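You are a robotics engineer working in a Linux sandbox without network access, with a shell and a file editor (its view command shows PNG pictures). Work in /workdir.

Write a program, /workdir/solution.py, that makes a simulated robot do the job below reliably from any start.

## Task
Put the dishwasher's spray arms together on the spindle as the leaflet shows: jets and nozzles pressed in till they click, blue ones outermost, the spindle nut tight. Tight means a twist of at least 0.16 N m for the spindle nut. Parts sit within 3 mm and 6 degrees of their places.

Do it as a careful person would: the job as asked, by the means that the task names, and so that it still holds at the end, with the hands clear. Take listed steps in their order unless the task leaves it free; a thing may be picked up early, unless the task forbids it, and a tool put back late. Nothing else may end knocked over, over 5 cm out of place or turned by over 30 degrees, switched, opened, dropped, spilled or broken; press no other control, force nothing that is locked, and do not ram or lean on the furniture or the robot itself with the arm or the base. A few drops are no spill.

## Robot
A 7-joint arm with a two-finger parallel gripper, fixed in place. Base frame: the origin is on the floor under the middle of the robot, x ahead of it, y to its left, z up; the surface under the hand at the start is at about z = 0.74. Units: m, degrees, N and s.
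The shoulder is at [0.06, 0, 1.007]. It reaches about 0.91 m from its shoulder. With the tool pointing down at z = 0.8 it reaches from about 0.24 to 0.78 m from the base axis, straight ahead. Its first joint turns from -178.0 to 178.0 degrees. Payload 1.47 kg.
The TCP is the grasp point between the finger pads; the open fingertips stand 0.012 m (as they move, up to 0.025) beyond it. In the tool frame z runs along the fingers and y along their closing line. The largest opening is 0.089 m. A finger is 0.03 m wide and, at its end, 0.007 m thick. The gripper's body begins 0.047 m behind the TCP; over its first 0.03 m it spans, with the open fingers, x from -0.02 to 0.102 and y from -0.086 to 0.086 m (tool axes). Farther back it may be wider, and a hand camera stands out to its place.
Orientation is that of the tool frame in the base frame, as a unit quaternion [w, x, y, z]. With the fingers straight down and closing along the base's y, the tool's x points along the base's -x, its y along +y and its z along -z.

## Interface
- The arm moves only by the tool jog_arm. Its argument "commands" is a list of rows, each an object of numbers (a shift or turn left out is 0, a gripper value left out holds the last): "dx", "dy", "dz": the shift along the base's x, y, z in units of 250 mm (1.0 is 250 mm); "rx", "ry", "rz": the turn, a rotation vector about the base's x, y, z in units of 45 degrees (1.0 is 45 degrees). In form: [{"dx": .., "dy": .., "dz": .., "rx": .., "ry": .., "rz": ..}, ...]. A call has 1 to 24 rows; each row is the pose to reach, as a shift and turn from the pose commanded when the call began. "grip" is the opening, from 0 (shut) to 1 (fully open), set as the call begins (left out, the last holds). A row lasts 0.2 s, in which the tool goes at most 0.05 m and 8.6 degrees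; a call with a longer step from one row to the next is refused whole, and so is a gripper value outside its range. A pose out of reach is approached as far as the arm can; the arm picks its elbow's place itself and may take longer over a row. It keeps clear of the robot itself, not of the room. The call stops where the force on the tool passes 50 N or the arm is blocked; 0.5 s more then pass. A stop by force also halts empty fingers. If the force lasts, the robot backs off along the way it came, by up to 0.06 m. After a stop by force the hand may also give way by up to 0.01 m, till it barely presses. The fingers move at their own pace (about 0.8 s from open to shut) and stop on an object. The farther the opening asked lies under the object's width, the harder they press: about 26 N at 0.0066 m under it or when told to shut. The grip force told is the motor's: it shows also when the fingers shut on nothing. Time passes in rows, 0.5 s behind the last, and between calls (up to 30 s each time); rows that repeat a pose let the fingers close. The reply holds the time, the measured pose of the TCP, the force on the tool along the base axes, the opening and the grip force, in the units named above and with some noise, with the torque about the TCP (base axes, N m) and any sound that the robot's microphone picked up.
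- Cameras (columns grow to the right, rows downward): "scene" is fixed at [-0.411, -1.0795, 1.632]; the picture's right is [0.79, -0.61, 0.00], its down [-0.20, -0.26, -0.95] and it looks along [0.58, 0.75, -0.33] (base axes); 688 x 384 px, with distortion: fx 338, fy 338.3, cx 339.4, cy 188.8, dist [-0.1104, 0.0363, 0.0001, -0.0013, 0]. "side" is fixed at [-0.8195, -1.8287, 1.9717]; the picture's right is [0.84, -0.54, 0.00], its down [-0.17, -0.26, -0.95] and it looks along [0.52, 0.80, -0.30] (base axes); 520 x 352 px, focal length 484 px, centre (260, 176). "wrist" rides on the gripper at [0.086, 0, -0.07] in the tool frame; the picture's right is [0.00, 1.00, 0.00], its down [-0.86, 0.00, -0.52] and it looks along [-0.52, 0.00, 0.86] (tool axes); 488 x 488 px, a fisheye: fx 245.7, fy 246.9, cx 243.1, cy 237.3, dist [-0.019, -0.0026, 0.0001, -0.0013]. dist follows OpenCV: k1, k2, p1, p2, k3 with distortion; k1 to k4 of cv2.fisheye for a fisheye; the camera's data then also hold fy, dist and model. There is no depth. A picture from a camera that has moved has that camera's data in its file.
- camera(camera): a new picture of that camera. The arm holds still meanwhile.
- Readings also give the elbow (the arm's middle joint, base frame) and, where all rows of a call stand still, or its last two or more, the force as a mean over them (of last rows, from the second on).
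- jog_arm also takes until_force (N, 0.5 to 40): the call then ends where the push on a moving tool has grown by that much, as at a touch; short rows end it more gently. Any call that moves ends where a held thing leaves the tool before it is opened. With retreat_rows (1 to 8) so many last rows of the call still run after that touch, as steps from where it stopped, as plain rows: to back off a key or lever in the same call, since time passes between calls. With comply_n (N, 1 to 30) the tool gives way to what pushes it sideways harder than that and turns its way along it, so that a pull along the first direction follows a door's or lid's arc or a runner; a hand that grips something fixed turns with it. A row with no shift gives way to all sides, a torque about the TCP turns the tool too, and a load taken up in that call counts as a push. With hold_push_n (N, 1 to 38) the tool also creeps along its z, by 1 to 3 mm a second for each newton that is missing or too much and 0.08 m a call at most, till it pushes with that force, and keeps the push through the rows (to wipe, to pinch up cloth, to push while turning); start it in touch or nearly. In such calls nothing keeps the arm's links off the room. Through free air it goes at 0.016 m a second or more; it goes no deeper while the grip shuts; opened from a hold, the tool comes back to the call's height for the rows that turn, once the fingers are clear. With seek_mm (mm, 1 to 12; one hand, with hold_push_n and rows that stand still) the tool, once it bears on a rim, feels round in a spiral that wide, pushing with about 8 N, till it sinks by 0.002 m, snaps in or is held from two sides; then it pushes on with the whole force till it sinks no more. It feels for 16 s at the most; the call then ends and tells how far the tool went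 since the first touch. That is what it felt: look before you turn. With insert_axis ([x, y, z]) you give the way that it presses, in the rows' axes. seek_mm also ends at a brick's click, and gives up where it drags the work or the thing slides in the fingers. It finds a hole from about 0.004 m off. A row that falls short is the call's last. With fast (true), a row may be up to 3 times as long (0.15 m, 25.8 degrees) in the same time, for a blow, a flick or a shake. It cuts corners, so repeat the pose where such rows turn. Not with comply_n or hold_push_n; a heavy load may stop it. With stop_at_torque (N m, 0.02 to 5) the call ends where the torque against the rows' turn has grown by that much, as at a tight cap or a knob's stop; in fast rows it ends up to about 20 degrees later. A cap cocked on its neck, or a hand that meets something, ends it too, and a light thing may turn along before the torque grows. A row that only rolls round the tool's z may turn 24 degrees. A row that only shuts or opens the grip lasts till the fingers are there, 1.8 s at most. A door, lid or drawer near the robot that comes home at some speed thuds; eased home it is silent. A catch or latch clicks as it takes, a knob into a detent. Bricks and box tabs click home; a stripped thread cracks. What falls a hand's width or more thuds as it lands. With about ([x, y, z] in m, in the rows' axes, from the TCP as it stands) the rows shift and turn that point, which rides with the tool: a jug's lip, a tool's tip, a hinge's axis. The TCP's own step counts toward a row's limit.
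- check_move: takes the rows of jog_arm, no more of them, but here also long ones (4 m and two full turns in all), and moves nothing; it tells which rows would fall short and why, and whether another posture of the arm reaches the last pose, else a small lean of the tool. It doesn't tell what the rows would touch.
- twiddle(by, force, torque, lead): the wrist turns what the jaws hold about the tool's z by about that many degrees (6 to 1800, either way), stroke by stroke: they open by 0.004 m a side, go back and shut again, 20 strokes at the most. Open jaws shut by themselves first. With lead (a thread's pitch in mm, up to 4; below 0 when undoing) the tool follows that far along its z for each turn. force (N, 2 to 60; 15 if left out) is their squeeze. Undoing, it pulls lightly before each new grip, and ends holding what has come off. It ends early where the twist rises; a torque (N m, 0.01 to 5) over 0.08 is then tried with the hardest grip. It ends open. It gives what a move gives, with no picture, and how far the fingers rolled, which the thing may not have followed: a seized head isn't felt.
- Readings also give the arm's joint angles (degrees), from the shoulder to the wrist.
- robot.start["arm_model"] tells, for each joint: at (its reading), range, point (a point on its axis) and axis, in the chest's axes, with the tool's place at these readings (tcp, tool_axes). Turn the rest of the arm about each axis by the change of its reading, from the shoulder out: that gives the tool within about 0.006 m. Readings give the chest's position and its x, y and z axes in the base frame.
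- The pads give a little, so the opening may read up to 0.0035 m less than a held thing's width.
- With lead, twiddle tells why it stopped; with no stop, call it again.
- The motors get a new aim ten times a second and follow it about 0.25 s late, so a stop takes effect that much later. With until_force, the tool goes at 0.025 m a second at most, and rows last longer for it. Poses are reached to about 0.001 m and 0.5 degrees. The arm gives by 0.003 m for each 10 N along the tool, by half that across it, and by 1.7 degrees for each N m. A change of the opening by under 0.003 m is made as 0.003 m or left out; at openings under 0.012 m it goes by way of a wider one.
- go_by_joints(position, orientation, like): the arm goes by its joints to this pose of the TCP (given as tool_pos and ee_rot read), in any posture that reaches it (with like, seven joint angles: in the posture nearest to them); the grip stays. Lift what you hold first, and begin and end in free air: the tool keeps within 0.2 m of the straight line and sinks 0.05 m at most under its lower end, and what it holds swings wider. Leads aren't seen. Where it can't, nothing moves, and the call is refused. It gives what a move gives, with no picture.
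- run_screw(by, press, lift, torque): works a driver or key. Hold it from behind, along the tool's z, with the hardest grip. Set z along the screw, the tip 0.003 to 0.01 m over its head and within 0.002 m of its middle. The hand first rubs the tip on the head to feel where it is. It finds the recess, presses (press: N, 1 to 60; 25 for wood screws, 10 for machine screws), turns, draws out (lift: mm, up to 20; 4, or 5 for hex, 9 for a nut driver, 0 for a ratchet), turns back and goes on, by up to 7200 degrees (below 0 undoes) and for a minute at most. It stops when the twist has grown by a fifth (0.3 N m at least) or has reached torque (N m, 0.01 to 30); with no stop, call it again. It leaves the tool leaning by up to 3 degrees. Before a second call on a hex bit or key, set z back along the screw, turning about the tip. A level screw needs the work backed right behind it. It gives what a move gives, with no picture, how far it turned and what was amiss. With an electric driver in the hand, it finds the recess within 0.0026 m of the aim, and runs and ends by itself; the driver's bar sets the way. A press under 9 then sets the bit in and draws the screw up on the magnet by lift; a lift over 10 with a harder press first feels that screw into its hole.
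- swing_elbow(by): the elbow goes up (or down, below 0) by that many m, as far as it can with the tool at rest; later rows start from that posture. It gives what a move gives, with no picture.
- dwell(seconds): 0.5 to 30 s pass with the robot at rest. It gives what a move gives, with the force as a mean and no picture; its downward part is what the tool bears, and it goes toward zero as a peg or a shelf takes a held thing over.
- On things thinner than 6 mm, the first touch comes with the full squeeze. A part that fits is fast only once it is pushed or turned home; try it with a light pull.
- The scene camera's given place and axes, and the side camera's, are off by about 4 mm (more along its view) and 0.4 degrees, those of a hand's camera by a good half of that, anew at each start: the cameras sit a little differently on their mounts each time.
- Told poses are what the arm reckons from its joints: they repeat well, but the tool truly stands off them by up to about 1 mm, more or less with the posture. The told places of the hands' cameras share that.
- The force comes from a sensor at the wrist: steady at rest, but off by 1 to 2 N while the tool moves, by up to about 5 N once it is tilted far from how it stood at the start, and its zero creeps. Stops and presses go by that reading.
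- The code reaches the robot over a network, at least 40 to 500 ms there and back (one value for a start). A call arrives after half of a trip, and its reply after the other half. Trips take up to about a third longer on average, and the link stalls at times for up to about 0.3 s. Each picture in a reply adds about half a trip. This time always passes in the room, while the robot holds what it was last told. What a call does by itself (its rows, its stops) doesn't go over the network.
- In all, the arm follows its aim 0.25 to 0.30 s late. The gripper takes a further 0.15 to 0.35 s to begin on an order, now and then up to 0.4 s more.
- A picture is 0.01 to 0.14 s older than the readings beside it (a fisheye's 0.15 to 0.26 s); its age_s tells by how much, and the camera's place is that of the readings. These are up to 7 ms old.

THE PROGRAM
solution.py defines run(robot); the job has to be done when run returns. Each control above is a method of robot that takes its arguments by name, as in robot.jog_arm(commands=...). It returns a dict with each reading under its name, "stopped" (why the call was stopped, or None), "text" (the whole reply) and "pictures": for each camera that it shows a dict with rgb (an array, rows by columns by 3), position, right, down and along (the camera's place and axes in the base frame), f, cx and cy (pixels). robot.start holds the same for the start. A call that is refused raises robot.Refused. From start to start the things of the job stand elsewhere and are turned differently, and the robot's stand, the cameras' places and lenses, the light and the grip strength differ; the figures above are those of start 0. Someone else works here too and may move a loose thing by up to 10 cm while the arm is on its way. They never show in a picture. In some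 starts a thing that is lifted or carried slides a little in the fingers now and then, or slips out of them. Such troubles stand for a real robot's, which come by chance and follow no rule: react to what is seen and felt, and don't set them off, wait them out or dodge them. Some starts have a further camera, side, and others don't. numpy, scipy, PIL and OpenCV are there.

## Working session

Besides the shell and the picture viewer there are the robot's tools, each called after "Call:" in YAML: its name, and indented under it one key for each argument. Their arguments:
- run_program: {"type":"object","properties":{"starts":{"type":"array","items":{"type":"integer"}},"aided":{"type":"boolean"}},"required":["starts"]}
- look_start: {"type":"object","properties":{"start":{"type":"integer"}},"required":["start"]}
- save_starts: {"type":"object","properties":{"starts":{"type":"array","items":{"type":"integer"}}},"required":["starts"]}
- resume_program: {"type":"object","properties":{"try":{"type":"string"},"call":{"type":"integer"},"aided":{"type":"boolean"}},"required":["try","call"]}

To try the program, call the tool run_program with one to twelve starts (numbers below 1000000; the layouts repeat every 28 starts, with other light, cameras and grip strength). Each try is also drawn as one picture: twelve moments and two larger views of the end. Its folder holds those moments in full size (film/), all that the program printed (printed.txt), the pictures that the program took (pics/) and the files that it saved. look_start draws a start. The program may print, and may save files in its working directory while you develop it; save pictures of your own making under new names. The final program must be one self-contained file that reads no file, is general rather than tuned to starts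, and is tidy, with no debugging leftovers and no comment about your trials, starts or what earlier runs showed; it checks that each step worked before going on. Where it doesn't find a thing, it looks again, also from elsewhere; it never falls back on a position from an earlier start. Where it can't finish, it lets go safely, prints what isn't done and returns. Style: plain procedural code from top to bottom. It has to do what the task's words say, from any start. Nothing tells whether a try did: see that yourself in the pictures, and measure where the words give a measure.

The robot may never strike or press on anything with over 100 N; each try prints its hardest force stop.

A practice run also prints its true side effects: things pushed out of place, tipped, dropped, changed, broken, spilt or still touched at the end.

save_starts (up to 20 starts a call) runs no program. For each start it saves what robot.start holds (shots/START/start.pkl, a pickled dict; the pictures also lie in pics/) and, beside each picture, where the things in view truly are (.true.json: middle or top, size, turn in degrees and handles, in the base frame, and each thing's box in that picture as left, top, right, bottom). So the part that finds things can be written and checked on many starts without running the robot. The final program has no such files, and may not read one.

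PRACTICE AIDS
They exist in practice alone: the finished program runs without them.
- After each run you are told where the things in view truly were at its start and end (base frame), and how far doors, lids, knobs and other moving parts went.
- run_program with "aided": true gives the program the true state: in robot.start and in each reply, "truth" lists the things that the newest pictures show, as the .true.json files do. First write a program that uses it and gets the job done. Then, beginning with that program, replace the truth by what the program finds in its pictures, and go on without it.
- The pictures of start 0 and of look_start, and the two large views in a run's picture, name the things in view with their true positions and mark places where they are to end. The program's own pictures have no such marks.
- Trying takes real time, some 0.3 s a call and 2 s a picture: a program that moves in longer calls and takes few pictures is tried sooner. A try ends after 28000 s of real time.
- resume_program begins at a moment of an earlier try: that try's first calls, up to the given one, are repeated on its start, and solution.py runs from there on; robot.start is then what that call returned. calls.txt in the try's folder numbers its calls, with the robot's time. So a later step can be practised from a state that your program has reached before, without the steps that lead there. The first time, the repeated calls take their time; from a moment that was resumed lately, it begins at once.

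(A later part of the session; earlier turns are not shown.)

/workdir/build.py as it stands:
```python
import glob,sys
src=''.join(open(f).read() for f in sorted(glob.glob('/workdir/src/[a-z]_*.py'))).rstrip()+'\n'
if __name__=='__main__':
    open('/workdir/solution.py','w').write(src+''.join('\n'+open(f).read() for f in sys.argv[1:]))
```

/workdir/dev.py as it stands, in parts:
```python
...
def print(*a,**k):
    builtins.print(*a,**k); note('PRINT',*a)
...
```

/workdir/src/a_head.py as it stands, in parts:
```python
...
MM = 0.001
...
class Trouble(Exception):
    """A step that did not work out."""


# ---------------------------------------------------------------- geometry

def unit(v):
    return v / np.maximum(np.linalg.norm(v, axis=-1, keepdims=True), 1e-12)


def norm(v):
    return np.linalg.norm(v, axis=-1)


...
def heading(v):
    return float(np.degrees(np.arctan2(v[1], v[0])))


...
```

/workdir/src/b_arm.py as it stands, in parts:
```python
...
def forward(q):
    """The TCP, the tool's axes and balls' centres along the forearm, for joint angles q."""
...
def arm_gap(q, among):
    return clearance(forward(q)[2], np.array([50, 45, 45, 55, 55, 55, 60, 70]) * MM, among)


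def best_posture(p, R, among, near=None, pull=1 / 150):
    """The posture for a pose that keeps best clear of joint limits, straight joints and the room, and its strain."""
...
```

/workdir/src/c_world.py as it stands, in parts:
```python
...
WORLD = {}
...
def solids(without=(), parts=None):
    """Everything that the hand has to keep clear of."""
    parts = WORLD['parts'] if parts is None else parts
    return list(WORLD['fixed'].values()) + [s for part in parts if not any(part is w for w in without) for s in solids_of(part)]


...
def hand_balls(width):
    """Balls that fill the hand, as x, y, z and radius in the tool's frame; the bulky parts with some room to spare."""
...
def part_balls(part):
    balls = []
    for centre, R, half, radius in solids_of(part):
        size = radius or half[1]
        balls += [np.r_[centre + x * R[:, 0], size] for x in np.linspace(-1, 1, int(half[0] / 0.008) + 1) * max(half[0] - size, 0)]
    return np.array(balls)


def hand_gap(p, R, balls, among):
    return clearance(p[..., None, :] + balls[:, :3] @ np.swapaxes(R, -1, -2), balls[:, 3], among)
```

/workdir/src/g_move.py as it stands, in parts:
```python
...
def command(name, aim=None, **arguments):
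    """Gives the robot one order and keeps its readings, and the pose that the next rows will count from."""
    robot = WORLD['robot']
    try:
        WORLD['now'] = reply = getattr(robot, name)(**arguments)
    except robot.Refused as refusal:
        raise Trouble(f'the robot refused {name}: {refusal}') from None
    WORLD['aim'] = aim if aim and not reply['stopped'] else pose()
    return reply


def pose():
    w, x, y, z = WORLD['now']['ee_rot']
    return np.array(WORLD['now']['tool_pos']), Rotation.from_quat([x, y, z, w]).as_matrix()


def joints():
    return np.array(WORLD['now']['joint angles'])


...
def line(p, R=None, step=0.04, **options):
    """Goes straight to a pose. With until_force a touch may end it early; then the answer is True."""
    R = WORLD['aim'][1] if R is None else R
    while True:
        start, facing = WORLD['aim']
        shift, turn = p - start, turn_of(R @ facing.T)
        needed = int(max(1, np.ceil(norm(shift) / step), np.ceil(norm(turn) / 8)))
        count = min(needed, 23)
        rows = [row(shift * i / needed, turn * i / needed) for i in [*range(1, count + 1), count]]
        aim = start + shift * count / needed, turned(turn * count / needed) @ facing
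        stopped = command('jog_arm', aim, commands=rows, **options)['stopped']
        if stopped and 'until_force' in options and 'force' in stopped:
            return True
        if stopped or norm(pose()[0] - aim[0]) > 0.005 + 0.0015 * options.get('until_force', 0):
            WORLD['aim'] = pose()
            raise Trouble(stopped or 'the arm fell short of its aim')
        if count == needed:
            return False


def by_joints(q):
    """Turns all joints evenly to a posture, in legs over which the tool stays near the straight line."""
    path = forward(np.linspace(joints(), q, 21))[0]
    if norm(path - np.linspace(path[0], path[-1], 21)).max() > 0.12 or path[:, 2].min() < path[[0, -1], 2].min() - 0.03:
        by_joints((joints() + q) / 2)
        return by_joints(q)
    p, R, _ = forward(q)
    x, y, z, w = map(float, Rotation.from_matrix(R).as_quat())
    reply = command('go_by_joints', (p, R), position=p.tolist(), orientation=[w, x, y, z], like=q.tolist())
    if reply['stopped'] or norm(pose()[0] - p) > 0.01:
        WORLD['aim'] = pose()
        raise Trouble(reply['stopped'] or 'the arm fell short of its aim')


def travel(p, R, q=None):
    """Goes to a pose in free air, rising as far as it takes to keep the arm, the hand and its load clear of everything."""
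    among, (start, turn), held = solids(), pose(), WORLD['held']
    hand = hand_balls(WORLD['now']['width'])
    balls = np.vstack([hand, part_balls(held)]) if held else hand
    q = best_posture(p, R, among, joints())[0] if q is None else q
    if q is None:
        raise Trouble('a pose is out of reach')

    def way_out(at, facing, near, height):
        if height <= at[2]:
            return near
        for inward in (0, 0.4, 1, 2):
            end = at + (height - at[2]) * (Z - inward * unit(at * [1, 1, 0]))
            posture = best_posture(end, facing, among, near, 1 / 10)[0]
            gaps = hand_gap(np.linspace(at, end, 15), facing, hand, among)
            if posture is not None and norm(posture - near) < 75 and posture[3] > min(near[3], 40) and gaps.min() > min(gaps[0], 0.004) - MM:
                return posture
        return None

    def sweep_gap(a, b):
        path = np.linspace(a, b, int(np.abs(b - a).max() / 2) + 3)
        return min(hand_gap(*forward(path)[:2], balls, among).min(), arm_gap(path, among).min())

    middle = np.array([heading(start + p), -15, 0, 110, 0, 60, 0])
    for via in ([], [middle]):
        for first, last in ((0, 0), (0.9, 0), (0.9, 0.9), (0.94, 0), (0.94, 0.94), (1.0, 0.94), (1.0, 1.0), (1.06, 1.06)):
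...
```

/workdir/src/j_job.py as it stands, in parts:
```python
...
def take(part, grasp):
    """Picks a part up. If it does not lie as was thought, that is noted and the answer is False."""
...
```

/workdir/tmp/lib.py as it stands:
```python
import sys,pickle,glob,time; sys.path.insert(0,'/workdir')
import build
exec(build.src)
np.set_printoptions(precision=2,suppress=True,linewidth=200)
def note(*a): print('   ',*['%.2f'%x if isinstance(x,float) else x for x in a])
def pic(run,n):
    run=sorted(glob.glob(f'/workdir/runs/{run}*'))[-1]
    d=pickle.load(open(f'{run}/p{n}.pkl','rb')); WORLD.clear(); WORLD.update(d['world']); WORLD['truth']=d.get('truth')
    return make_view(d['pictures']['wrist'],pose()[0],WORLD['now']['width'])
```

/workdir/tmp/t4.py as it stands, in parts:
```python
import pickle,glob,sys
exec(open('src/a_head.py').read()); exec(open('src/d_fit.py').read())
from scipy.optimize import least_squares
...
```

View /workdir/start0/pics/000_scene.png

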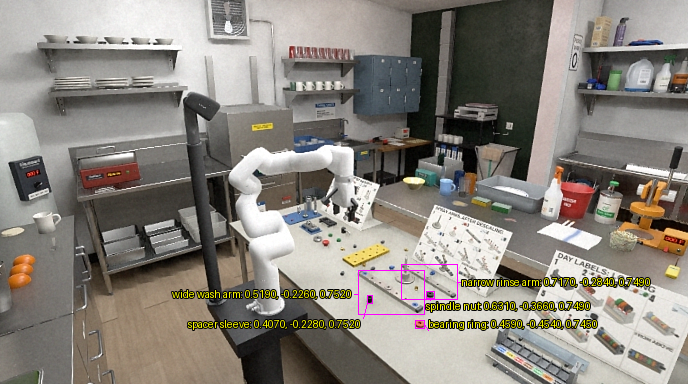

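```bash
cd /workdir && sed -n 401,760p runs/019_start9/log.txt | cut -c1-200 | grep -v "scan<survey" | sed -n 1,175p
```

```text
309 PIC look<carry<press_in cpu 65
    held blue jet [0.66 0.21 0.2  0.23 0.23] [-0.19 -0.23 -0.19] [ 0.01 -0.28 -0.67] at [-17.    -0.23  19.33] [99.98 -1.17  1.65]
    true-est (tool) [-0.   0.6  0.3] tilt true 1 est 0.7
    arm 0.60 [ 0.45 -0.55  0.3 ] 90.38 [-0.32  0.02]
310 584s line<press_in<run  [642.5  63.1 832.3] e[ 0.  -0.7 -0.3] F[0.2, 0.2, 0.3] w18.0  
311 586s line<press_in<run {'until_force': 5} [643.1  63.5 816. ] e[ 0.6 -0.3  5.7] F[-0.7, 0.5, 2.6] w18.0 stopped in row 8: touch; the commanded pose now lies on the row's line, as far along as the 
    high 5.59
312 588s line<press_in<run  [642.8  63.3 839.1] e[-0.3 -0.2 -0.1] F[0.5, 0.3, 0.7] w18.0  
313 PIC look<press_in<run cpu 65
    held blue jet [0.51 0.27 0.22 0.28 0.2 ] [-0.18 -0.37 -0.18] [ 0.01  0.2  -0.23] at [-14.17  -0.55  16.52] [99.98 -1.58  1.29]
    true-est (tool) [-2.8  0.7  2.1] tilt true 3 est 2.1
    arm 0.52 [ 0.18 -0.97  0.37] 90.29 [-0.16 -0.01]
314 589s line<press_in<run  [642.3  60.5 830.4] e[-0.8  0.1 -0. ] F[0.2, 0.5, 0.8] w18.0  
315 591s line<press_in<run {'until_force': 5} [643.   60.5 821.7] e[-0.1  0.1 13.5] F[0.1, 0.5, 2.6] w18.0 stopped in row 6: touch; the commanded pose now lies on the row's line, as far along as the t
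    high 13.66
316 592s line<press_in<run  [642.2  61.  844.1] e[-0.8  0.5 -0.9] F[0.3, 0.2, 0.6] w18.0  
317 PIC look<press_in<run cpu 65
    held blue jet [0.68 0.25 0.21 0.31 0.12] [0.1  0.3  0.13] [ 0.   -0.03 -0.35] at [-17.08  -0.31  19.28] [99.97 -2.2   1.35]
    true-est (tool) [0.1 0.2 0.3] tilt true 2 est 1.9
    arm 0.59 [ 0.23 -1.1   0.21] 90.40 [-0.26 -0.01]
318 594s line<press_in<run  [641.7  62.5 832. ] e[-0.3 -0.5 -0.8] F[0.5, 0.4, 0.7] w17.6  
319 597s line<press_in<run {'until_force': 5} [642.3  63.3 813.6] e[0.3 0.3 3.1] F[0.3, 0.6, 1.3] w17.6 stopped in row 9: touch; the commanded pose now lies on the row's line, as far along as the tool
    high 2.74
320 599s line<press_in<run {'until_force': 20} [644.   63.4 813.7] e[ 1.7  0.1 40.1] F[0.3, 0.5, 1.7] w17.6 stopped in row 6: touch; the commanded pose now lies on the row's line, as far along as the 
321 602s line<press_in<run {'until_force': 27} [645.1  63.1 811.6] e[ 1.1 -0.3 37.9] F[0.1, 1.2, 5.3] w17.6 stopped in row 10: touch; the commanded pose now lies on the row's line, as far along as the
322 603s line<press_in<run  [642.5  63.1 817.8] e[-0.1 -0.4 -2. ] F[0.5, -0.9, 0.1] w17.6  
323 604s grip<let_go<press_in  [642.6  63.  819. ] e[ 0.  -0.5 -0.8] F[0.1, 0.2, 0.7] w25.6  
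324 606s line<press_in<run  [643.1  63.3 848.8] e[ 0.5 -0.2 -1. ] F[0.1, 0.2, 0.7] w25.6  
    STEP ('blue jet', 'wide arm', array([-0.15,  0.  ,  0.02]))
    TAKE blue jet [769.03  59.16 748.96] axis [ 0.2  -0.98  0.02] tool [ 0. -0. -1.] total 2.08 False
325 607s grip<take<fetch  [643.1  63.2 848.5] e[ 0.5 -0.3 -1.3] F[0.1, 0.4, 0.5] w32.4  
326 609s line<travel<take  [643.2  62.8 939. ] e[ 0.1 -0.4 -1. ] F[0.0, 0.2, 0.9] w32.4  
327 611s by_joints<by_joints<travel  [653.   32.2 878.4] e[-0.   0.4  0.3] F[-0.1, 0.1, 0.2] w32.4   q[ 25.  44.  -9.  77. -37.  82. 110.]
328 612s by_joints<by_joints<travel  [726.   41.4 938.8] e[-0.4 -0.8 -1.2] F[0.0, 0.6, 0.4] w32.4   q[ 1. 44.  4. 59. -3. 78. 84.]
329 614s line<travel<take  [772.   44.8 825.9] e[ 0.1 -0.  -0.1] F[0.3, 0.5, 1.3] w32.4  
330 PIC look<take<fetch cpu 66
331 616s line<take<fetch  [771.4  43.6 800.5] e[ 0.1 -0.6 -0.5] F[0.2, 0.3, 0.7] w32.4  
332 619s line<take<fetch {'until_force': 5} [770.9  43.9 766. ] e[-0.4 -0.3  0. ] F[-0.1, 0.3, 0.8] w32.4  
333 PIC look<take<fetch cpu 66
    beside 0.99 [-0.17  0.09  0.04] 0.84
334 621s grip<take<fetch  [771.   44.  766.1] e[-0.3 -0.2  0.1] F[0.0, 0.3, 0.8] w17.6  
335 622s line<take<fetch  [771.5  43.5 796.1] e[ 0.2 -0.7  0.1] F[0.0, -0.1, 0.6] w17.6  
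336 625s line<travel<carry  [689.6  38.7 999.9] e[-0.5 -0.2 -0.1] F[-0.1, 0.1, 0.6] w17.6  
    REFUSED go_by_joints it found no way there; nothing moved [-52.25279847739677, 52.370749674914975, 6.430896470112463, 76.67258285462682, 78.06200207897683, 95.69716865724253, -129.0] [ 2.  33.   2
    PRINT blue jet: the robot refused go_by_joints: it found no way there; nothing moved
337 627s line<recover<run  [ 689.5   38.7 1029.9] e[-0.1  0.   0. ] F[0.2, 0.0, 0.4] w17.6  
338 630s by_joints<travel<lay_down  [499.9 -79.6 801.4] e[-0.1 -0.1  0.3] F[-0.4, 0.1, 0.5] w17.6   q[ -3.  12.  -7. 134.   2.  35.  78.]
339 PIC look<lay_down<recover cpu 67
340 633s line<lay_down<recover {'until_force': 5} [500.2 -80.  766.1] e[ 0.2 -0.5  1. ] F[0.4, 0.1, 1.2] w17.6 stopped in row 10: touch; the commanded pose now lies on the row's line, as far along as 
341 634s grip<let_go<lay_down  [500.2 -80.  766.1] e[0. 0. 0.] F[0.2, 0.2, 0.9] w29.2  
342 636s line<lay_down<recover  [500.3 -79.7 806.2] e[0.1 0.3 0.1] F[0.2, 0.0, 0.9] w29.2  
344 641s by_joints<travel<scan  [ 615.8 -404.7  940.3] e[ 0.8 -0.  -0.4] F[0.4, 0.3, 0.9] w88.8   q[-37.  36.  -3.  75.  13.  58. -44.]
    STEP ('blue jet', 'wide arm', array([-0.15,  0.  ,  0.02]))
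    TAKE blue jet [503.85 -63.55 749.09] axis [ 0.01 -1.   -0.01] tool [ 0. -0. -1.] total 0.85 False
360 669s grip<take<fetch  [ 420.1 -404.2  936.9] e[ 0.3  0.5 -0.5] F[0.2, 0.4, 1.0] w32.4  
361 674s by_joints<travel<take  [503.6 -78.4 825.8] e[-0.4 -0.2 -0.2] F[0.3, 0.3, 1.1] w32.4   q[  0.   9. -11. 132.   3.  40.  77.]
362 PIC look<take<fetch cpu 74
363 676s line<take<fetch  [502.6 -80.1 800.9] e[-0.3 -0.7 -0.1] F[0.1, 0.2, 1.0] w32.4  
364 678s line<take<fetch {'until_force': 5} [502.9 -79.8 765.8] e[ 0.  -0.4 -0.2] F[0.0, 0.1, 1.2] w32.4  
365 PIC look<take<fetch cpu 75
    beside 0.91 [ 0.28  0.25 -0.12] 2.19
366 680s line<take<fetch  [504.  -79.4 765.9] e[ 0.2 -0.3 -0.1] F[0.3, -0.1, 1.4] w32.4  
367 681s grip<take<fetch  [504.  -79.3 765.9] e[ 0.2 -0.2 -0.1] F[0.4, -0.1, 1.4] w17.6  
368 682s line<take<fetch  [504.  -79.  796.3] e[0.2 0.1 0.3] F[0.1, 0.4, 0.9] w17.6  
369 684s line<travel<carry  [503.6 -79.  900.5] e[-0.4 -0.   0.5] F[0.4, 0.3, 1.0] w17.6  
370 687s by_joints<by_joints<travel  [ 565.2 -117.8  856. ] e[ 0.3 -0.  -0. ] F[0.3, 0.2, 0.7] w17.6   q[-26.  29.  -2. 101.  39.  74. -26.]
371 690s by_joints<by_joints<travel  [ 640.4 -268.1  899.8] e[ 0.5  0.1 -0.2] F[0.4, 0.1, 0.8] w17.6   q[ -50.   57.    3.   75.   79.   96. -132.]
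372 692s line<travel<carry  [ 639.7 -268.5  844.9] e[-0.2 -0.3 -0.1] F[0.5, -0.1, 0.7] w17.6  
373 PIC look<carry<press_in cpu 75
    held blue jet [0.57 0.34 0.1  0.2  0.24] [-0.3   0.24 -0.34] [ 0.   -0.14  0.02] at [-17.01   0.24  16.76] [99.99  0.03 -1.68]
    true-est (tool) [0.4 0.1 0.5] tilt true 1 est 0.2
    arm 0.55 [-0.23 -0.04  0.03] 90.18 [ 0.01 -0.08]
374 694s line<press_in<run  [ 640.  -268.6  834.3] e[-0.1 -0.3  0.4] F[0.4, 0.1, 1.0] w17.6  
375 696s line<press_in<run {'until_force': 5} [ 640.4 -268.9  813.3] e[ 0.3 -0.6  1.7] F[0.4, -0.4, 4.4] w17.6  
    high 1.65
376 700s line<press_in<run {'until_force': 20} [ 645.6 -269.1  810. ] e[ 5.5 -0.8 38.4] F[-0.2, -0.1, 5.4] w17.6 stopped in row 13: touch; the commanded pose now lies on the row's line, as far along a
377 701s line<press_in<run  [ 639.1 -267.9  817.4] e[-0.8 -0.1 -2.9] F[0.2, -0.6, 1.6] w17.6  
378 703s grip<let_go<press_in  [ 639.2 -267.8  817.4] e[-0.7  0.  -2.9] F[0.2, -0.1, 1.0] w25.2  
379 704s line<press_in<run  [ 639.6 -267.7  848.6] e[-0.3  0.1 -1.7] F[0.4, -0.1, 1.1] w25.2  
    STEP ('spacer', None, None)
    TAKE spacer [ 576.98 -482.33  751.7 ] axis [0. 0. 1.] tool [ 0.  0. -1.] total 0.26 False
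380 706s grip<take<fetch  [ 639.4 -267.6  847.9] e[-0.5  0.2 -2.4] F[0.3, -0.3, 1.0] w38.4  
381 707s line<travel<take  [ 638.4 -267.8  897.5] e[-1.  -0.2 -2.5] F[0.3, -0.1, 1.2] w38.4  
382 709s by_joints<by_joints<travel  [ 589.  -321.9  841.3] e[-0.2 -0.6 -0.2] F[0.6, 0.0, 0.9] w38.4   q[-46.  52.   0.  67.  41.  85. -89.]
383 711s by_joints<by_joints<travel  [ 554.4 -463.   899.8] e[ 0.2  0.3 -0.2] F[0.3, 0.1, 0.9] w38.4   q[-40.  47.  -6.  59.   4.  74. -45.]
384 712s line<travel<take  [ 577.2 -482.9  825.6] e[ 0.2 -0.6 -0.2] F[-0.2, 0.1, 1.4] w38.4  
385 PIC look<take<fetch cpu 76
386 715s line<take<fetch  [ 577.5 -482.3  800.5] e[-0.3 -0.1 -0.3] F[0.5, -0.2, 0.6] w38.4  
387 717s line<take<fetch {'until_force': 5} [ 577.8 -482.2  765.7] e[ 0.  -0.  -0.1] F[0.4, 0.3, 1.3] w38.4  
388 PIC look<take<fetch cpu 76
    beside 0.73 [-1.19  0.09 -1.04] 0.00
389 719s line<take<fetch  [ 577.  -482.2  766. ] e[ 0.4 -0.1  0.2] F[0.2, -0.2, 1.2] w38.4  
390 720s grip<take<fetch  [ 576.9 -482.1  765.8] e[ 0.3 -0.   0. ] F[0.4, -0.1, 1.3] w23.2  
391 722s line<take<fetch  [ 576.6 -482.3  795.8] e[ 0.  -0.2  0. ] F[-0.2, -0.1, 1.0] w23.2  
392 724s line<travel<carry  [ 544.5 -455.5  899.7] e[-0.1  0.1 -0.3] F[0.5, 0.1, 0.8] w23.2  
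393 725s by_joints<travel<carry  [ 649.3 -104.5  909.2] e[-0.8 -0.   0.2] F[0.2, 0.0, 0.7] w23.2   q[ -6.  28.  -6.  89.   3.  63. -48.]
394 PIC look<carry<thread_on cpu 77
    held spacer [0.62 0.27 0.21 0.25 0.1 ] [-0.1  -0.06  0.02] [0.08 0.53 0.  ] at [-0.43 -0.06 26.99] [  -0.92    0.13 -100.  ]
    true-est (tool) [ 1.4  0.1 -0.8] tilt true 0 est 0.5
395 727s line<thread_on<run  [ 650.5 -104.3  901. ] e[ 0.1 -0.   0. ] F[0.0, 0.1, 0.9] w23.2  
396 731s line<thread_on<run {'until_force': 7} [ 650.6 -105.3  834.7] e[ 0.2 -1.   1.7] F[-1.4, 0.4, 4.4] w23.2  
    seated [ 0.32 -0.96 -1.29]
397 732s grip<let_go<thread_on  [ 650.2 -104.4  833.2] e[-0.2 -0.1  0.2] F[0.5, 0.2, 1.6] w35.2  
398 734s line<thread_on<run  [ 650.4 -104.6  863.6] e[ 0.2 -0.2  0.4] F[0.0, 0.2, 1.4] w35.6  
    STEP ('narrow arm', None, None)
    TAKE narrow arm [ 728.36 -166.66  739.25] axis [0. 0. 1.] tool [-0.03 -0.08 -1.  ] total 0.16 False
399 737s grip<take<fetch  [ 650.2 -104.5  863.1] e[ 0.  -0.1 -0.1] F[0.1, 0.1, 1.2] w38.4  
400 738s line<travel<take  [ 650.3 -104.4  940.2] e[0.1 0.1 0.2] F[0.1, 0.4, 1.3] w38.4  
401 740s by_joints<travel<take  [ 729.3 -164.6  827.6] e[0.4 0.6 0.6] F[0.2, -0.1, 1.6] w38.4   q[-10.  55.  -4.  58.  -2.  68. -80.]
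402 PIC look<take<fetch cpu 78
    arm again 0.94
403 741s line<take<fetch  [ 727.9 -165.2  801.6] e[-0.8 -0.5 -0.4] F[0.4, 0.2, 1.2] w38.4  
404 744s line<take<fetch {'until_force': 5} [ 728.2 -165.1  766.9] e[-0.5 -0.4 -0.1] F[0.4, 0.2, 1.2] w38.4  
405 PIC look<take<fetch cpu 78
    beside 0.77 [ 0.05 -0.    0.15] 0.00
406 746s grip<take<fetch  [ 728.3 -165.2  767. ] e[-0.4 -0.5 -0. ] F[0.5, 0.2, 1.5] w24.0  
407 747s line<take<fetch  [ 728.1 -164.5  796.9] e[-0.6  0.2 -0.1] F[0.4, 0.4, -0.6] w24.0  
408 749s line<travel<carry  [ 728.  -164.6  940.6] e[-0.1 -0.1  0.6] F[0.4, 0.0, 0.6] w24.0  
409 751s by_joints<travel<carry  [ 649.8 -104.   940.2] e[-0.5 -0.2  0.2] F[0.1, 0.1, -0.1] w24.0   q[-10.  28.   2.  84.  -6.  70. -66.]
410 752s line<travel<carry  [ 650.6 -104.2  909.2] e[ 0.3 -0.4  0.1] F[0.2, 0.0, -0.3] w24.0  
411 PIC look<carry<thread_on cpu 78
    held narrow arm [0.75 0.32 0.49 0.26 0.31] [-0.14 -0.06  0.06] [0.01 0.08 0.17] at [ 1.29 -0.06 27.16] [ -8.89  -0.01 -99.6 ]
    true-est (tool) [-0.7  0.5  0.1] tilt true 0 est 0.1
412 754s line<thread_on<run  [ 650.1 -104.3  900.8] e[-0.3 -0.6 -0.4] F[0.1, 0.3, -0.3] w24.0  
413 757s line<thread_on<run {'until_force': 7} [ 650.7 -103.9  860.3] e[ 0.3 -0.2  3.1] F[0.2, 0.0, 1.5] w24.0 stopped in row 10: touch; the commanded pose now lies on the row's line, as far along as 
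    seated [ 0.28 -0.15  0.13]
414 758s grip<let_go<thread_on  [ 650.7 -103.9  860.2] e[ 0.   0.  -0.1] F[0.0, 0.1, 1.4] w35.6  
415 760s line<thread_on<run  [ 650.4 -104.2  890. ] e[-0.3 -0.3 -0.2] F[0.4, 0.2, 1.0] w35.6  
    STEP ('nozzle', 'narrow arm', array([0.06, 0.  , 0.01]))
    TAKE nozzle [501.72  17.25 747.48] axis [ 0.85 -0.53  0.01] tool [ 0. -0. -1.] total 1.18 False
416 761s grip<take<fetch  [ 650.4 -104.2  889.9] e[-0.3 -0.3 -0.3] F[0.4, 0.1, 1.1] w28.8  
417 763s line<travel<take  [ 650.3 -104.5  940.2] e[-0.1 -0.3  0.2] F[0.0, 0.2, 1.1] w28.8  
418 766s by_joints<travel<take  [514.3   9.4 826. ] e[-0.2  0.1  0. ] F[0.1, -0.1, 1.7] w28.8   q[  3.  10.  -2. 131.   0.  40.  33.]
419 PIC look<take<fetch cpu 79
420 768s line<take<fetch  [514.6  10.  800.8] e[-0.1 -0.3 -0.2] F[0.3, 0.4, 1.4] w28.8  
421 770s line<take<fetch {'until_force': 5} [514.4   9.9 765.6] e[-0.3 -0.4 -0.4] F[0.3, 0.1, 1.4] w28.8  
422 PIC look<take<fetch cpu 79
    beside 0.84 [ 0.07 -0.17  0.31] 0.33
423 772s grip<take<fetch  [514.5   9.9 765.8] e[-0.2 -0.4 -0.2] F[0.4, 0.2, 1.3] w14.8  
424 774s line<take<fetch  [514.6  10.4 796.3] e[-0.1  0.1  0.3] F[0.1, 0.2, 1.1] w14.8  
425 776s line<travel<carry  [514.6  10.  940.2] e[-0.  -0.4  0.2] F[0.3, 0.3, 1.0] w14.8  
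426 778s by_joints<by_joints<travel  [ 509.8 -107.1  874.8] e[-0.2 -0.4  0.5] F[-0.1, 0.4, 1.2] w14.8   q[-12.  19.  23. 122. -64.  78.  85.]
427 780s by_joints<by_joints<travel  [668.4 -38.9 939.9] e[ 0.2  0.2 -0.1] F[0.5, 0.5, 1.0] w14.8   q[ -28.   38.   50.  121. -126.   97.  139.]
428 781s line<travel<carry  [668.3 -39.3 888.4] e[ 0.1 -0.2 -0.1] F[0.6, 0.7, 1.1] w14.8  
429 PIC look<carry<press_in cpu 79
    held nozzle [0.75 0.37 0.17 0.18 0.18] [-0.23  0.11 -0.26] [ 0.   -0.61  0.64] at [-16.76   0.11  17.76] [99.99  1.11  0.97]
    true-est (tool) [-0.1 -0.1  0.3] tilt true 0 est 0.9
    arm 0.90 [-0.13 -0.82  0.01] 60.09 [-0.12  0.22]
430 783s line<press_in<run  [668.7 -39.3 877.4] e[ 0.2 -0.1  0.1] F[0.3, 0.5, 1.2] w14.8  
431 785s line<press_in<run {'until_force': 5} [669.4 -39.  866.3] e[0.9 0.2 6.3] F[0.4, 0.7, 1.7] w14.8 stopped in row 7: touch; the commanded pose now lies on the row's line, as far along as the tool
    high 6.36
432 786s line<press_in<run  [669.4 -39.4 884.7] e[ 0.  -0.4  0.1] F[0.2, 0.3, 1.1] w14.8  
433 PIC look<press_in<run cpu 80
    held nozzle [0.62 0.36 0.25 0.33 0.19] [-0.35  0.36 -0.41] [-0.   -0.14  0.33] at [-14.08   0.51  14.73] [99.98  1.69  1.22]
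    true-est (tool) [-2.5 -0.4  3.6] tilt true 2 est 1.3
    arm 0.89 [-0.15 -0.52  0.07] 58.29 [0.59 0.11]
434 788s line<press_in<run  [671.8 -42.2 875.2] e[-0.4 -0.1 -0.2] F[0.5, 0.4, 1.1] w14.8  
435 790s line<press_in<run {'until_force': 5} [672.7 -42.5 869.5] e[ 0.5 -0.4 11.4] F[0.5, 0.2, 2.5] w14.8 stopped in row 5: touch; the commanded pose now lies on the row's line, as far along as the t
    high 11.46
436 791s line<press_in<run  [671.8 -42.1 887.5] e[-0.9  0.4 -0.3] F[0.3, 0.6, 1.1] w14.8  
437 PIC look<press_in<run cpu 80
    held nozzle [0.7  0.27 0.29 0.31 0.16] [ 0.38 -0.2   0.45] [-0.01  0.3   0.79] at [-15.19   0.29  16.46] [99.95  3.07  0.69]
    true-est (tool) [-2.3 -0.6  2.4] tilt true 3 est 1.3
    arm 0.90 [-0.23 -0.35  0.01] 57.90 [-0.09  0.13]
438 793s line<press_in<run  [670.6 -40.1 875.2] e[-0.9  0.6 -0.6] F[0.3, 0.3, 1.2] w14.8  
439 795s line<press_in<run {'until_force': 5} [671.  -39.4 865.3] e[-0.5  1.3  6.8] F[0.5, 1.0, 1.7] w14.8 stopped in row 6: touch; the commanded pose now lies on the row's line, as far along as the t
    high 6.74
440 796s line<press_in<run  [670.4 -39.5 883.9] e[-0.6 -0.1  0.3] F[0.2, 0.6, 1.3] w14.8  
441 PIC look<press_in<run cpu 80
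    held nozzle [0.59 0.34 0.21 0.27 0.24] [-0.24  0.12 -0.25] [-0.01  0.15  0.06] at [-12.4    0.44  13.59] [99.95  3.17  0.42]
    true-est (tool) [-4.2 -0.8  4.8] tilt true 3 est 1.8
    arm 0.89 [-0.37 -0.47 -0.05] 57.73 [0.68 0.17]
    PRINT nozzle: the nozzle does not find its hole
442 798s line<recover<run  [670.  -40.  913.9] e[-0.4 -0.5  0. ] F[0.1, 0.4, 0.9] w14.8  
443 800s line<travel<lay_down  [669.4 -40.1 940.3] e[-0.6 -0.1  0.3] F[0.2, 0.1, 1.2] w14.8  
```

```bash
cd /workdir && cut -c1-230 runs/019_start4/log.txt | grep -v "scan<survey" | tail -42; echo ------; cut -c1-200 runs/019_start1/log.txt | grep -v "scan<survey" | grep -v "^[0-9]" | head -60; ls runs/019_start4 | head -20
```

```text
70 134s grip<let_go<lay_down  [493.8 -84.4 772. ] e[ 0.  -0.1  0.1] F[0.0, -0.2, 0.1] w35.3  
71 135s line<lay_down<move_aside  [493.8 -84.2 812. ] e[0.  0.2 0. ] F[-0.1, 0.2, 0.3] w35.3  
    TAKE wide arm [516.75  -0.5  739.82] axis [0. 0. 1.] tool [-0.42 -0.   -0.91] total 2.18 False
72 147s grip<take<fetch  [493.8 -84.2 811.8] e[ 0.   0.2 -0.2] F[0.1, 0.1, 0.3] w50.4  
73 149s by_joints<travel<take  [524.1  -0.2 829.1] e[-0.5  0.3 -0.1] F[-0.1, 0.4, 0.1] w50.1   q[ -55.   63.   78.   97.  -50.   96. -145.]
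74 PIC look<take<fetch cpu 40
    arm again 0.87
75 151s line<take<fetch  [525.3  -1.8 804.6] e[ 0.2 -0.2  0.4] F[0.5, 0.3, 0.2] w50.4  
76 153s line<take<fetch {'until_force': 5} [525.   -1.5 769.4] e[-0.1  0.1  0.2] F[0.4, -0.1, 0.7] w50.4  
77 PIC look<take<fetch cpu 40
    beside 0.76 [0.02 0.15 0.11] 0.00
78 156s grip<take<fetch  [525.1  -1.5 769.6] e[-0.   0.1  0.4] F[0.3, -0.1, 0.5] w36.1  
79 157s line<take<fetch  [525.6  -1.2 799.3] e[0.5 0.4 0.1] F[0.2, 0.1, -2.6] w36.1  
80 159s line<travel<carry  [526.3  -0.9 940.2] e[0.7 0.3 0.2] F[0.3, 0.2, -2.5] w36.1  
81 160s by_joints<by_joints<travel  [541.   94.2 875.7] e[0.3 0.2 0. ] F[0.2, 0.2, -2.4] w36.1   q[ -32.   41.   48.   89.  -10.   87. -123.]
82 162s by_joints<by_joints<travel  [649.8  87.3 939.6] e[-0.1 -0.2 -0.4] F[0.2, 0.0, -2.2] w36.1   q[ -9.  26.  11.  90.  22.  66. -99.]
83 163s line<travel<carry  [649.7  87.3 911.2] e[-0.2 -0.2 -0.1] F[0.3, -0.3, -2.4] w36.1  
84 PIC look<carry<thread_on cpu 40
    held wide arm [0.86 0.67 0.75 0.22 0.31] [ 0.21 -0.07 -0.01] [ 0.2  -0.06 -0.05] at [-5.12 -0.07 29.86] [ 42.29   0.28 -90.62]
    true-est (tool) [-0.2  0.4 -0.1] tilt true 0 est 0.3
85 165s line<thread_on<run  [650.2  87.1 903.2] e[ 0.3 -0.2 -0. ] F[0.1, -0.1, -2.1] w36.1  
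86 170s line<thread_on<run {'until_force': 7} [650.2  87.7 814.4] e[0.3 0.4 3.2] F[-2.1, -1.2, 3.4] w36.1  
    seated [0.19 0.36 0.18]
87 171s grip<let_go<thread_on  [650.   87.8 814.5] e[0.1 0.5 3.3] F[0.3, -0.2, 0.1] w47.6  
88 172s line<thread_on<run  [650.4  87.8 844.6] e[0.4 0.  0.1] F[0.1, -0.4, 0.1] w47.6  
    STEP ('grey jet', 'wide arm', array([0.05, 0.  , 0.02]))
    TAKE grey jet [522.5  123.07 748.99] axis [ 0.11 -0.99 -0.01] tool [ 0. -0. -1.] total 2.32 False
89 174s grip<take<fetch  [650.3  87.8 844.3] e[ 0.3  0.  -0.2] F[0.0, -0.4, 0.3] w31.6  
90 176s line<travel<take  [650.4  87.6 940.6] e[ 0.1 -0.2  0.6] F[0.6, -0.3, 0.2] w31.6  
91 181s by_joints<travel<take  [524.5 108.5 939.8] e[ 0.4 -0.1 -0.2] F[0.3, 0.4, -0.3] w31.6   q[ 18.   3.  -4. 118.   0.  59.  96.]
92 182s line<travel<take  [524.1 108.9 826.1] e[-0.   0.3  0.1] F[0.6, -0.2, -0.3] w31.6  
93 PIC look<take<fetch cpu 41
94 185s line<take<fetch  [523.9 108.1 800.9] e[-0.3  0.1 -0.1] F[0.2, 0.1, 0.1] w31.6  
95 187s line<take<fetch {'until_force': 5} [523.9 108.5 766.2] e[-0.3  0.5  0.2] F[0.5, -0.3, -0.2] w31.6  
96 PIC look<take<fetch cpu 42
    beside 0.97 [-0.06  0.21 -0.18] 0.32
97 189s grip<take<fetch  [523.8 108.4 766.2] e[-0.4  0.4  0.2] F[0.5, -0.4, 0.0] w17.9  
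98 190s line<take<fetch  [524.1 108.2 796.5] e[-0.1  0.2  0.5] F[0.3, 0.3, 0.2] w17.9  
99 193s line<travel<carry  [444.2  92.2 999.8] e[-0.2  0.5 -0.2] F[0.4, -0.1, -0.4] w17.9  
100 196s by_joints<by_joints<travel  [495.4  17.1 914.7] e[-89.7  33.   35. ] F[-0.9, 2.7, -2.3] w0.0 the held thing left the tool; the commanded pose is now the measured one ['heard: thud'] q[ 26.  20. -26. 101.   4.  87.   9.]
    PRINT grey jet: the held thing left the tool; the commanded pose is now the measured one
101 197s line<recover<run  [496.8  13.3 948.4] e[ 1.4 -3.8  3.7] F[0.0, 0.0, -0.1] w0.0  
------
    wide arm [-96.  -2.  -0.] Rz 1.00 m 0.00
    narrow arm [94. 41.  0.] Rz 1.00 m 0.00
    ring [ -35. -134.    5.] Rz 1.00 m 1.78
    blue jet [ 52. 343.   9.] Rz -0.01 m 1.77
    blue jet [-176.  -22.    9.] Rz 0.00 m 1.76
    grey jet [-206.  258.    9.] Rz -0.01 m 1.69
    spacer [-198. -207.   12.] Rz 1.00 m 1.69
    nozzle [ 50. 392.   7.] Rz -0.02 m 1.68
    grey jet [-16.  78.   9.] Rz 0.00 m 1.67
    nozzle [-224.  178.    7.] Rz -0.01 m 1.67
    grey jet [-226.  -53.    9.] Rz -0.01 m 1.66
    nozzle [-18. 137.   8.] Rz -0.00 m 1.66
    nozzle [-146.  183.    8.] Rz -0.00 m 1.65
    nut [  77. -244.    9.] Rz 1.00 m 1.49
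    grey jet [ 70. -10.   9.] Rz 0.01 m 1.35
    STEP ('ring', None, None)
    TAKE ring [ 615.98 -238.7   744.81] axis [0. 0. 1.] tool [ 0.62  0.   -0.79] total 3.54 False
    beside 0.81 [-0.08 -0.01 -0.11] 0.00
    held ring [ 0.67  0.29  0.21 -0.02  0.12] [-0.19 -0.18 -0.07] [-0.22  0.44 -0.17] at [-14.85  -0.18  26.18] [ 60.85  -0.5  -79.36]
    true-est (tool) [-0.1  0.1 -0. ] tilt true 0 est 0.6
    seated [ 0.07 -0.17 74.8 ]
    seated [ 0.21  0.07 -0.26]
    STEP ('wide arm', None, None)
    TAKE grey jet [634.91 -27.37 749.03] axis [0.95 0.31 0.  ] tool [ 0.  0. -1.] total 0.02 False
    PRINT wide arm: the grey jet is no longer where it was
    STEP ('wide arm', None, None)
    TAKE nozzle [632.46  31.93 747.54] axis [-0.51 -0.86 -0.01] tool [-0. -0. -1.] total 0.02 False
    beside 0.79 [-0.02 -0.06  0.19] 0.97
    PRINT wide arm: the hand cannot get at the grey jet
    STEP ('wide arm', None, None)
    PRINT wide arm: the hand cannot get at the grey jet
calls.txt
film
film.png
log.txt
p10.pkl
p12.pkl
p14.pkl
p16.pkl
p18.pkl
p20.pkl
p22.pkl
p26.pkl
p29.pkl
p3.pkl
p35.pkl
p44.pkl
p47.pkl
p5.pkl
p51.pkl
p60.pkl
```

```bash
cd /workdir && python3 - <<'EOF'
import re
s=open('src/g_move.py').read()
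i=s.index('def by_joints(q):')
s=s[:i]+'''def by_joints(q):
    """Turns all joints evenly toward a posture, for as long as the tool stays near a straight line; True once it is there."""
    for share in (1, 0.5, 0.25, 0.1):
        leg = joints() + share * (q - joints())
        path, (p, R, _) = forward(np.linspace(joints(), leg, 21))[0], forward(leg)
        if norm(path - np.linspace(path[0], p, 21)).max() < 0.12 and path[:, 2].min() > min(path[0, 2], p[2]) - 0.03:
            x, y, z, w = map(float, Rotation.from_matrix(R).as_quat())
            try:
                stopped = command('go_by_joints', (p, R), position=p.tolist(), orientation=[w, x, y, z], like=leg.tolist())['stopped']
            except Refusal:
                continue
            if stopped or norm(pose()[0] - p) > 0.01:
                raise Trouble(stopped or 'the arm fell short of its aim')
            return share == 1
    line(p, R)
    return False


def route(p, R, q):
    """A way from here to a posture that keeps the arm, the hand and its load clear of everything, rising as far as it takes.

    Returns the posture to rise to in a straight line, if any, and those to pass by the joints.
    """
    among, (start, turn), held, now = solids(), pose(), WORLD['held'], joints()
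    hand = hand_balls(WORLD['now']['width'])
    balls = np.vstack([hand, part_balls(held)]) if held else hand

    def way_out(at, facing, near, height):
        if height < at[2] + 0.003:
            return near
        for inward in (0, 0.4, 1, 2):
            end = at + (height - at[2]) * (Z - inward * unit(at * [1, 1, 0]))
            posture = best_posture(end, facing, among, near, 1 / 10)[0]
            gaps = hand_gap(np.linspace(at, end, 15), facing, hand, among)
            if posture is not None and norm(posture - near) < 75 and posture[3] > min(near[3], 40) and gaps.min() > min(gaps[0], 0.004) - MM:
                return posture
        return None

    def sweep_gap(a, b):
        path = np.linspace(a, b, int(np.abs(b - a).max() / 2) + 3)
        return min(hand_gap(*forward(path)[:2], balls, among).min(), arm_gap(path, among).min())

    heights = (0, 0.86, 0.9, 0.94, 1.0, 1.06)
    outs, ins = [way_out(start, turn, now, z) for z in heights], [way_out(p, R, q, z) for z in heights]
    middle = np.array([heading(start + p), 20, 0, 115, 0, 65, (now[6] + q[6]) / 2])
    tucked = np.array([heading(start + p), -20, 0, 110, 0, 60, (now[6] + q[6]) / 2])
    ends = sorted({(id(a), id(b)): (i + j, a, b) for i, a in enumerate(outs) for j, b in enumerate(ins)
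                   if a is not None and b is not None}.values(), key=lambda end: end[0])
    for margin, via in ((0.028, []), (0.028, [middle]), (0.028, [tucked]), (0.015, []), (0.015, [tucked])):
        for _, first, last in ends:
            stops = [first, *via, last]
            if all(sweep_gap(a, b) > margin for a, b in zip(stops, stops[1:])):
                return None if first is now else first, stops[1:]
    raise Trouble('there is no clear way')


def travel(p, R, q=None):
    """Goes to a pose in free air. The way is checked anew after each leg, as the arm has a say in its posture."""
    q = best_posture(p, R, solids(), joints())[0] if q is None else q
    if q is None:
        raise Trouble('a pose is out of reach')
    for _ in range(14):
        rise, stops = route(p, R, q)
        if rise is not None:
            line(forward(rise)[0])
        elif by_joints(stops[0]) and len(stops) == 1:
            if stops[0] is not q:
                line(p, R)
            return
    raise Trouble('the arm does not get there')

'''
s=s.replace("raise Trouble(f'the robot refused {name}: {refusal}') from None","raise Refusal(f'the robot refused {name}: {refusal}') from None")
s=s.replace("""            WORLD['aim'] = pose()
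            raise Trouble(stopped or 'the arm fell short of its aim')
        if count""","""            raise Trouble(stopped or 'the arm fell short of its aim')
        if count""")
open('src/g_move.py','w').write(s)
s=open('src/a_head.py').read()
s=s.replace('''    """A step that did not work out."""
''','''    """A step that did not work out."""


class Refusal(Trouble):
    """An order that the robot did not take."""
''')
open('src/a_head.py','w').write(s)
EOF
sed -n 1,50p src/g_move.py; python3 - <<'EOF'
exec(open('/workdir/tmp/lib.py').read())
for q in ([0,20,0,115,0,65,0],[0,-20,0,110,0,60,0],[0,15,0,100,0,60,0],[0,15,0,90,0,75,0]):
    p,R,_=forward(np.array(q,float)); print(p,R[:,2])
EOF
```

```text
# ---------------------------------------------------------------- moving

def command(name, aim=None, **arguments):
    """Gives the robot one order and keeps its readings, and the pose that the next rows will count from."""
    robot = WORLD['robot']
    try:
        WORLD['now'] = reply = getattr(robot, name)(**arguments)
    except robot.Refused as refusal:
        raise Refusal(f'the robot refused {name}: {refusal}') from None
    WORLD['aim'] = aim if aim and not reply['stopped'] else pose()
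    return reply


def pose():
    w, x, y, z = WORLD['now']['ee_rot']
    return np.array(WORLD['now']['tool_pos']), Rotation.from_quat([x, y, z, w]).as_matrix()


def joints():
    return np.array(WORLD['now']['joint angles'])


def look():
    return make_view(WORLD['robot'].camera(camera='wrist')['pictures']['wrist'], pose()[0], WORLD['now']['width'])


def row(shift=np.zeros(3), turn=np.zeros(3)):
    return dict(zip(('dx', 'dy', 'dz', 'rx', 'ry', 'rz'), map(float, np.r_[shift / 0.25, turn / 45])))


def grip(width):
    return command('jog_arm', WORLD['aim'], commands=[row()], grip=float(np.clip(width / WIDEST, 0, 1)))['width']


def line(p, R=None, step=0.04, **options):
    """Goes straight to a pose. With until_force a touch may end it early; then the answer is True."""
    R = WORLD['aim'][1] if R is None else R
    while True:
        start, facing = WORLD['aim']
        shift, turn = p - start, turn_of(R @ facing.T)
        needed = int(max(1, np.ceil(norm(shift) / step), np.ceil(norm(turn) / 8)))
        count = min(needed, 23)
        rows = [row(shift * i / needed, turn * i / needed) for i in [*range(1, count + 1), count]]
        aim = start + shift * count / needed, turned(turn * count / needed) @ facing
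        stopped = command('jog_arm', aim, commands=rows, **options)['stopped']
        if stopped and 'until_force' in options and 'force' in stopped:
            return True
        if stopped or norm(pose()[0] - aim[0]) > 0.005 + 0.0015 * options.get('until_force', 0):
            raise Trouble(stopped or 'the arm fell short of its aim')
[0.49 0.   0.82] [-0.34  0.   -0.94]
[0.54 0.   1.2 ] [ 0.5   0.   -0.87]
[0.63 0.   0.96] [ 0.09  0.   -1.  ]
[0.61 0.   1.02] [ 0.  0. -1.]
```

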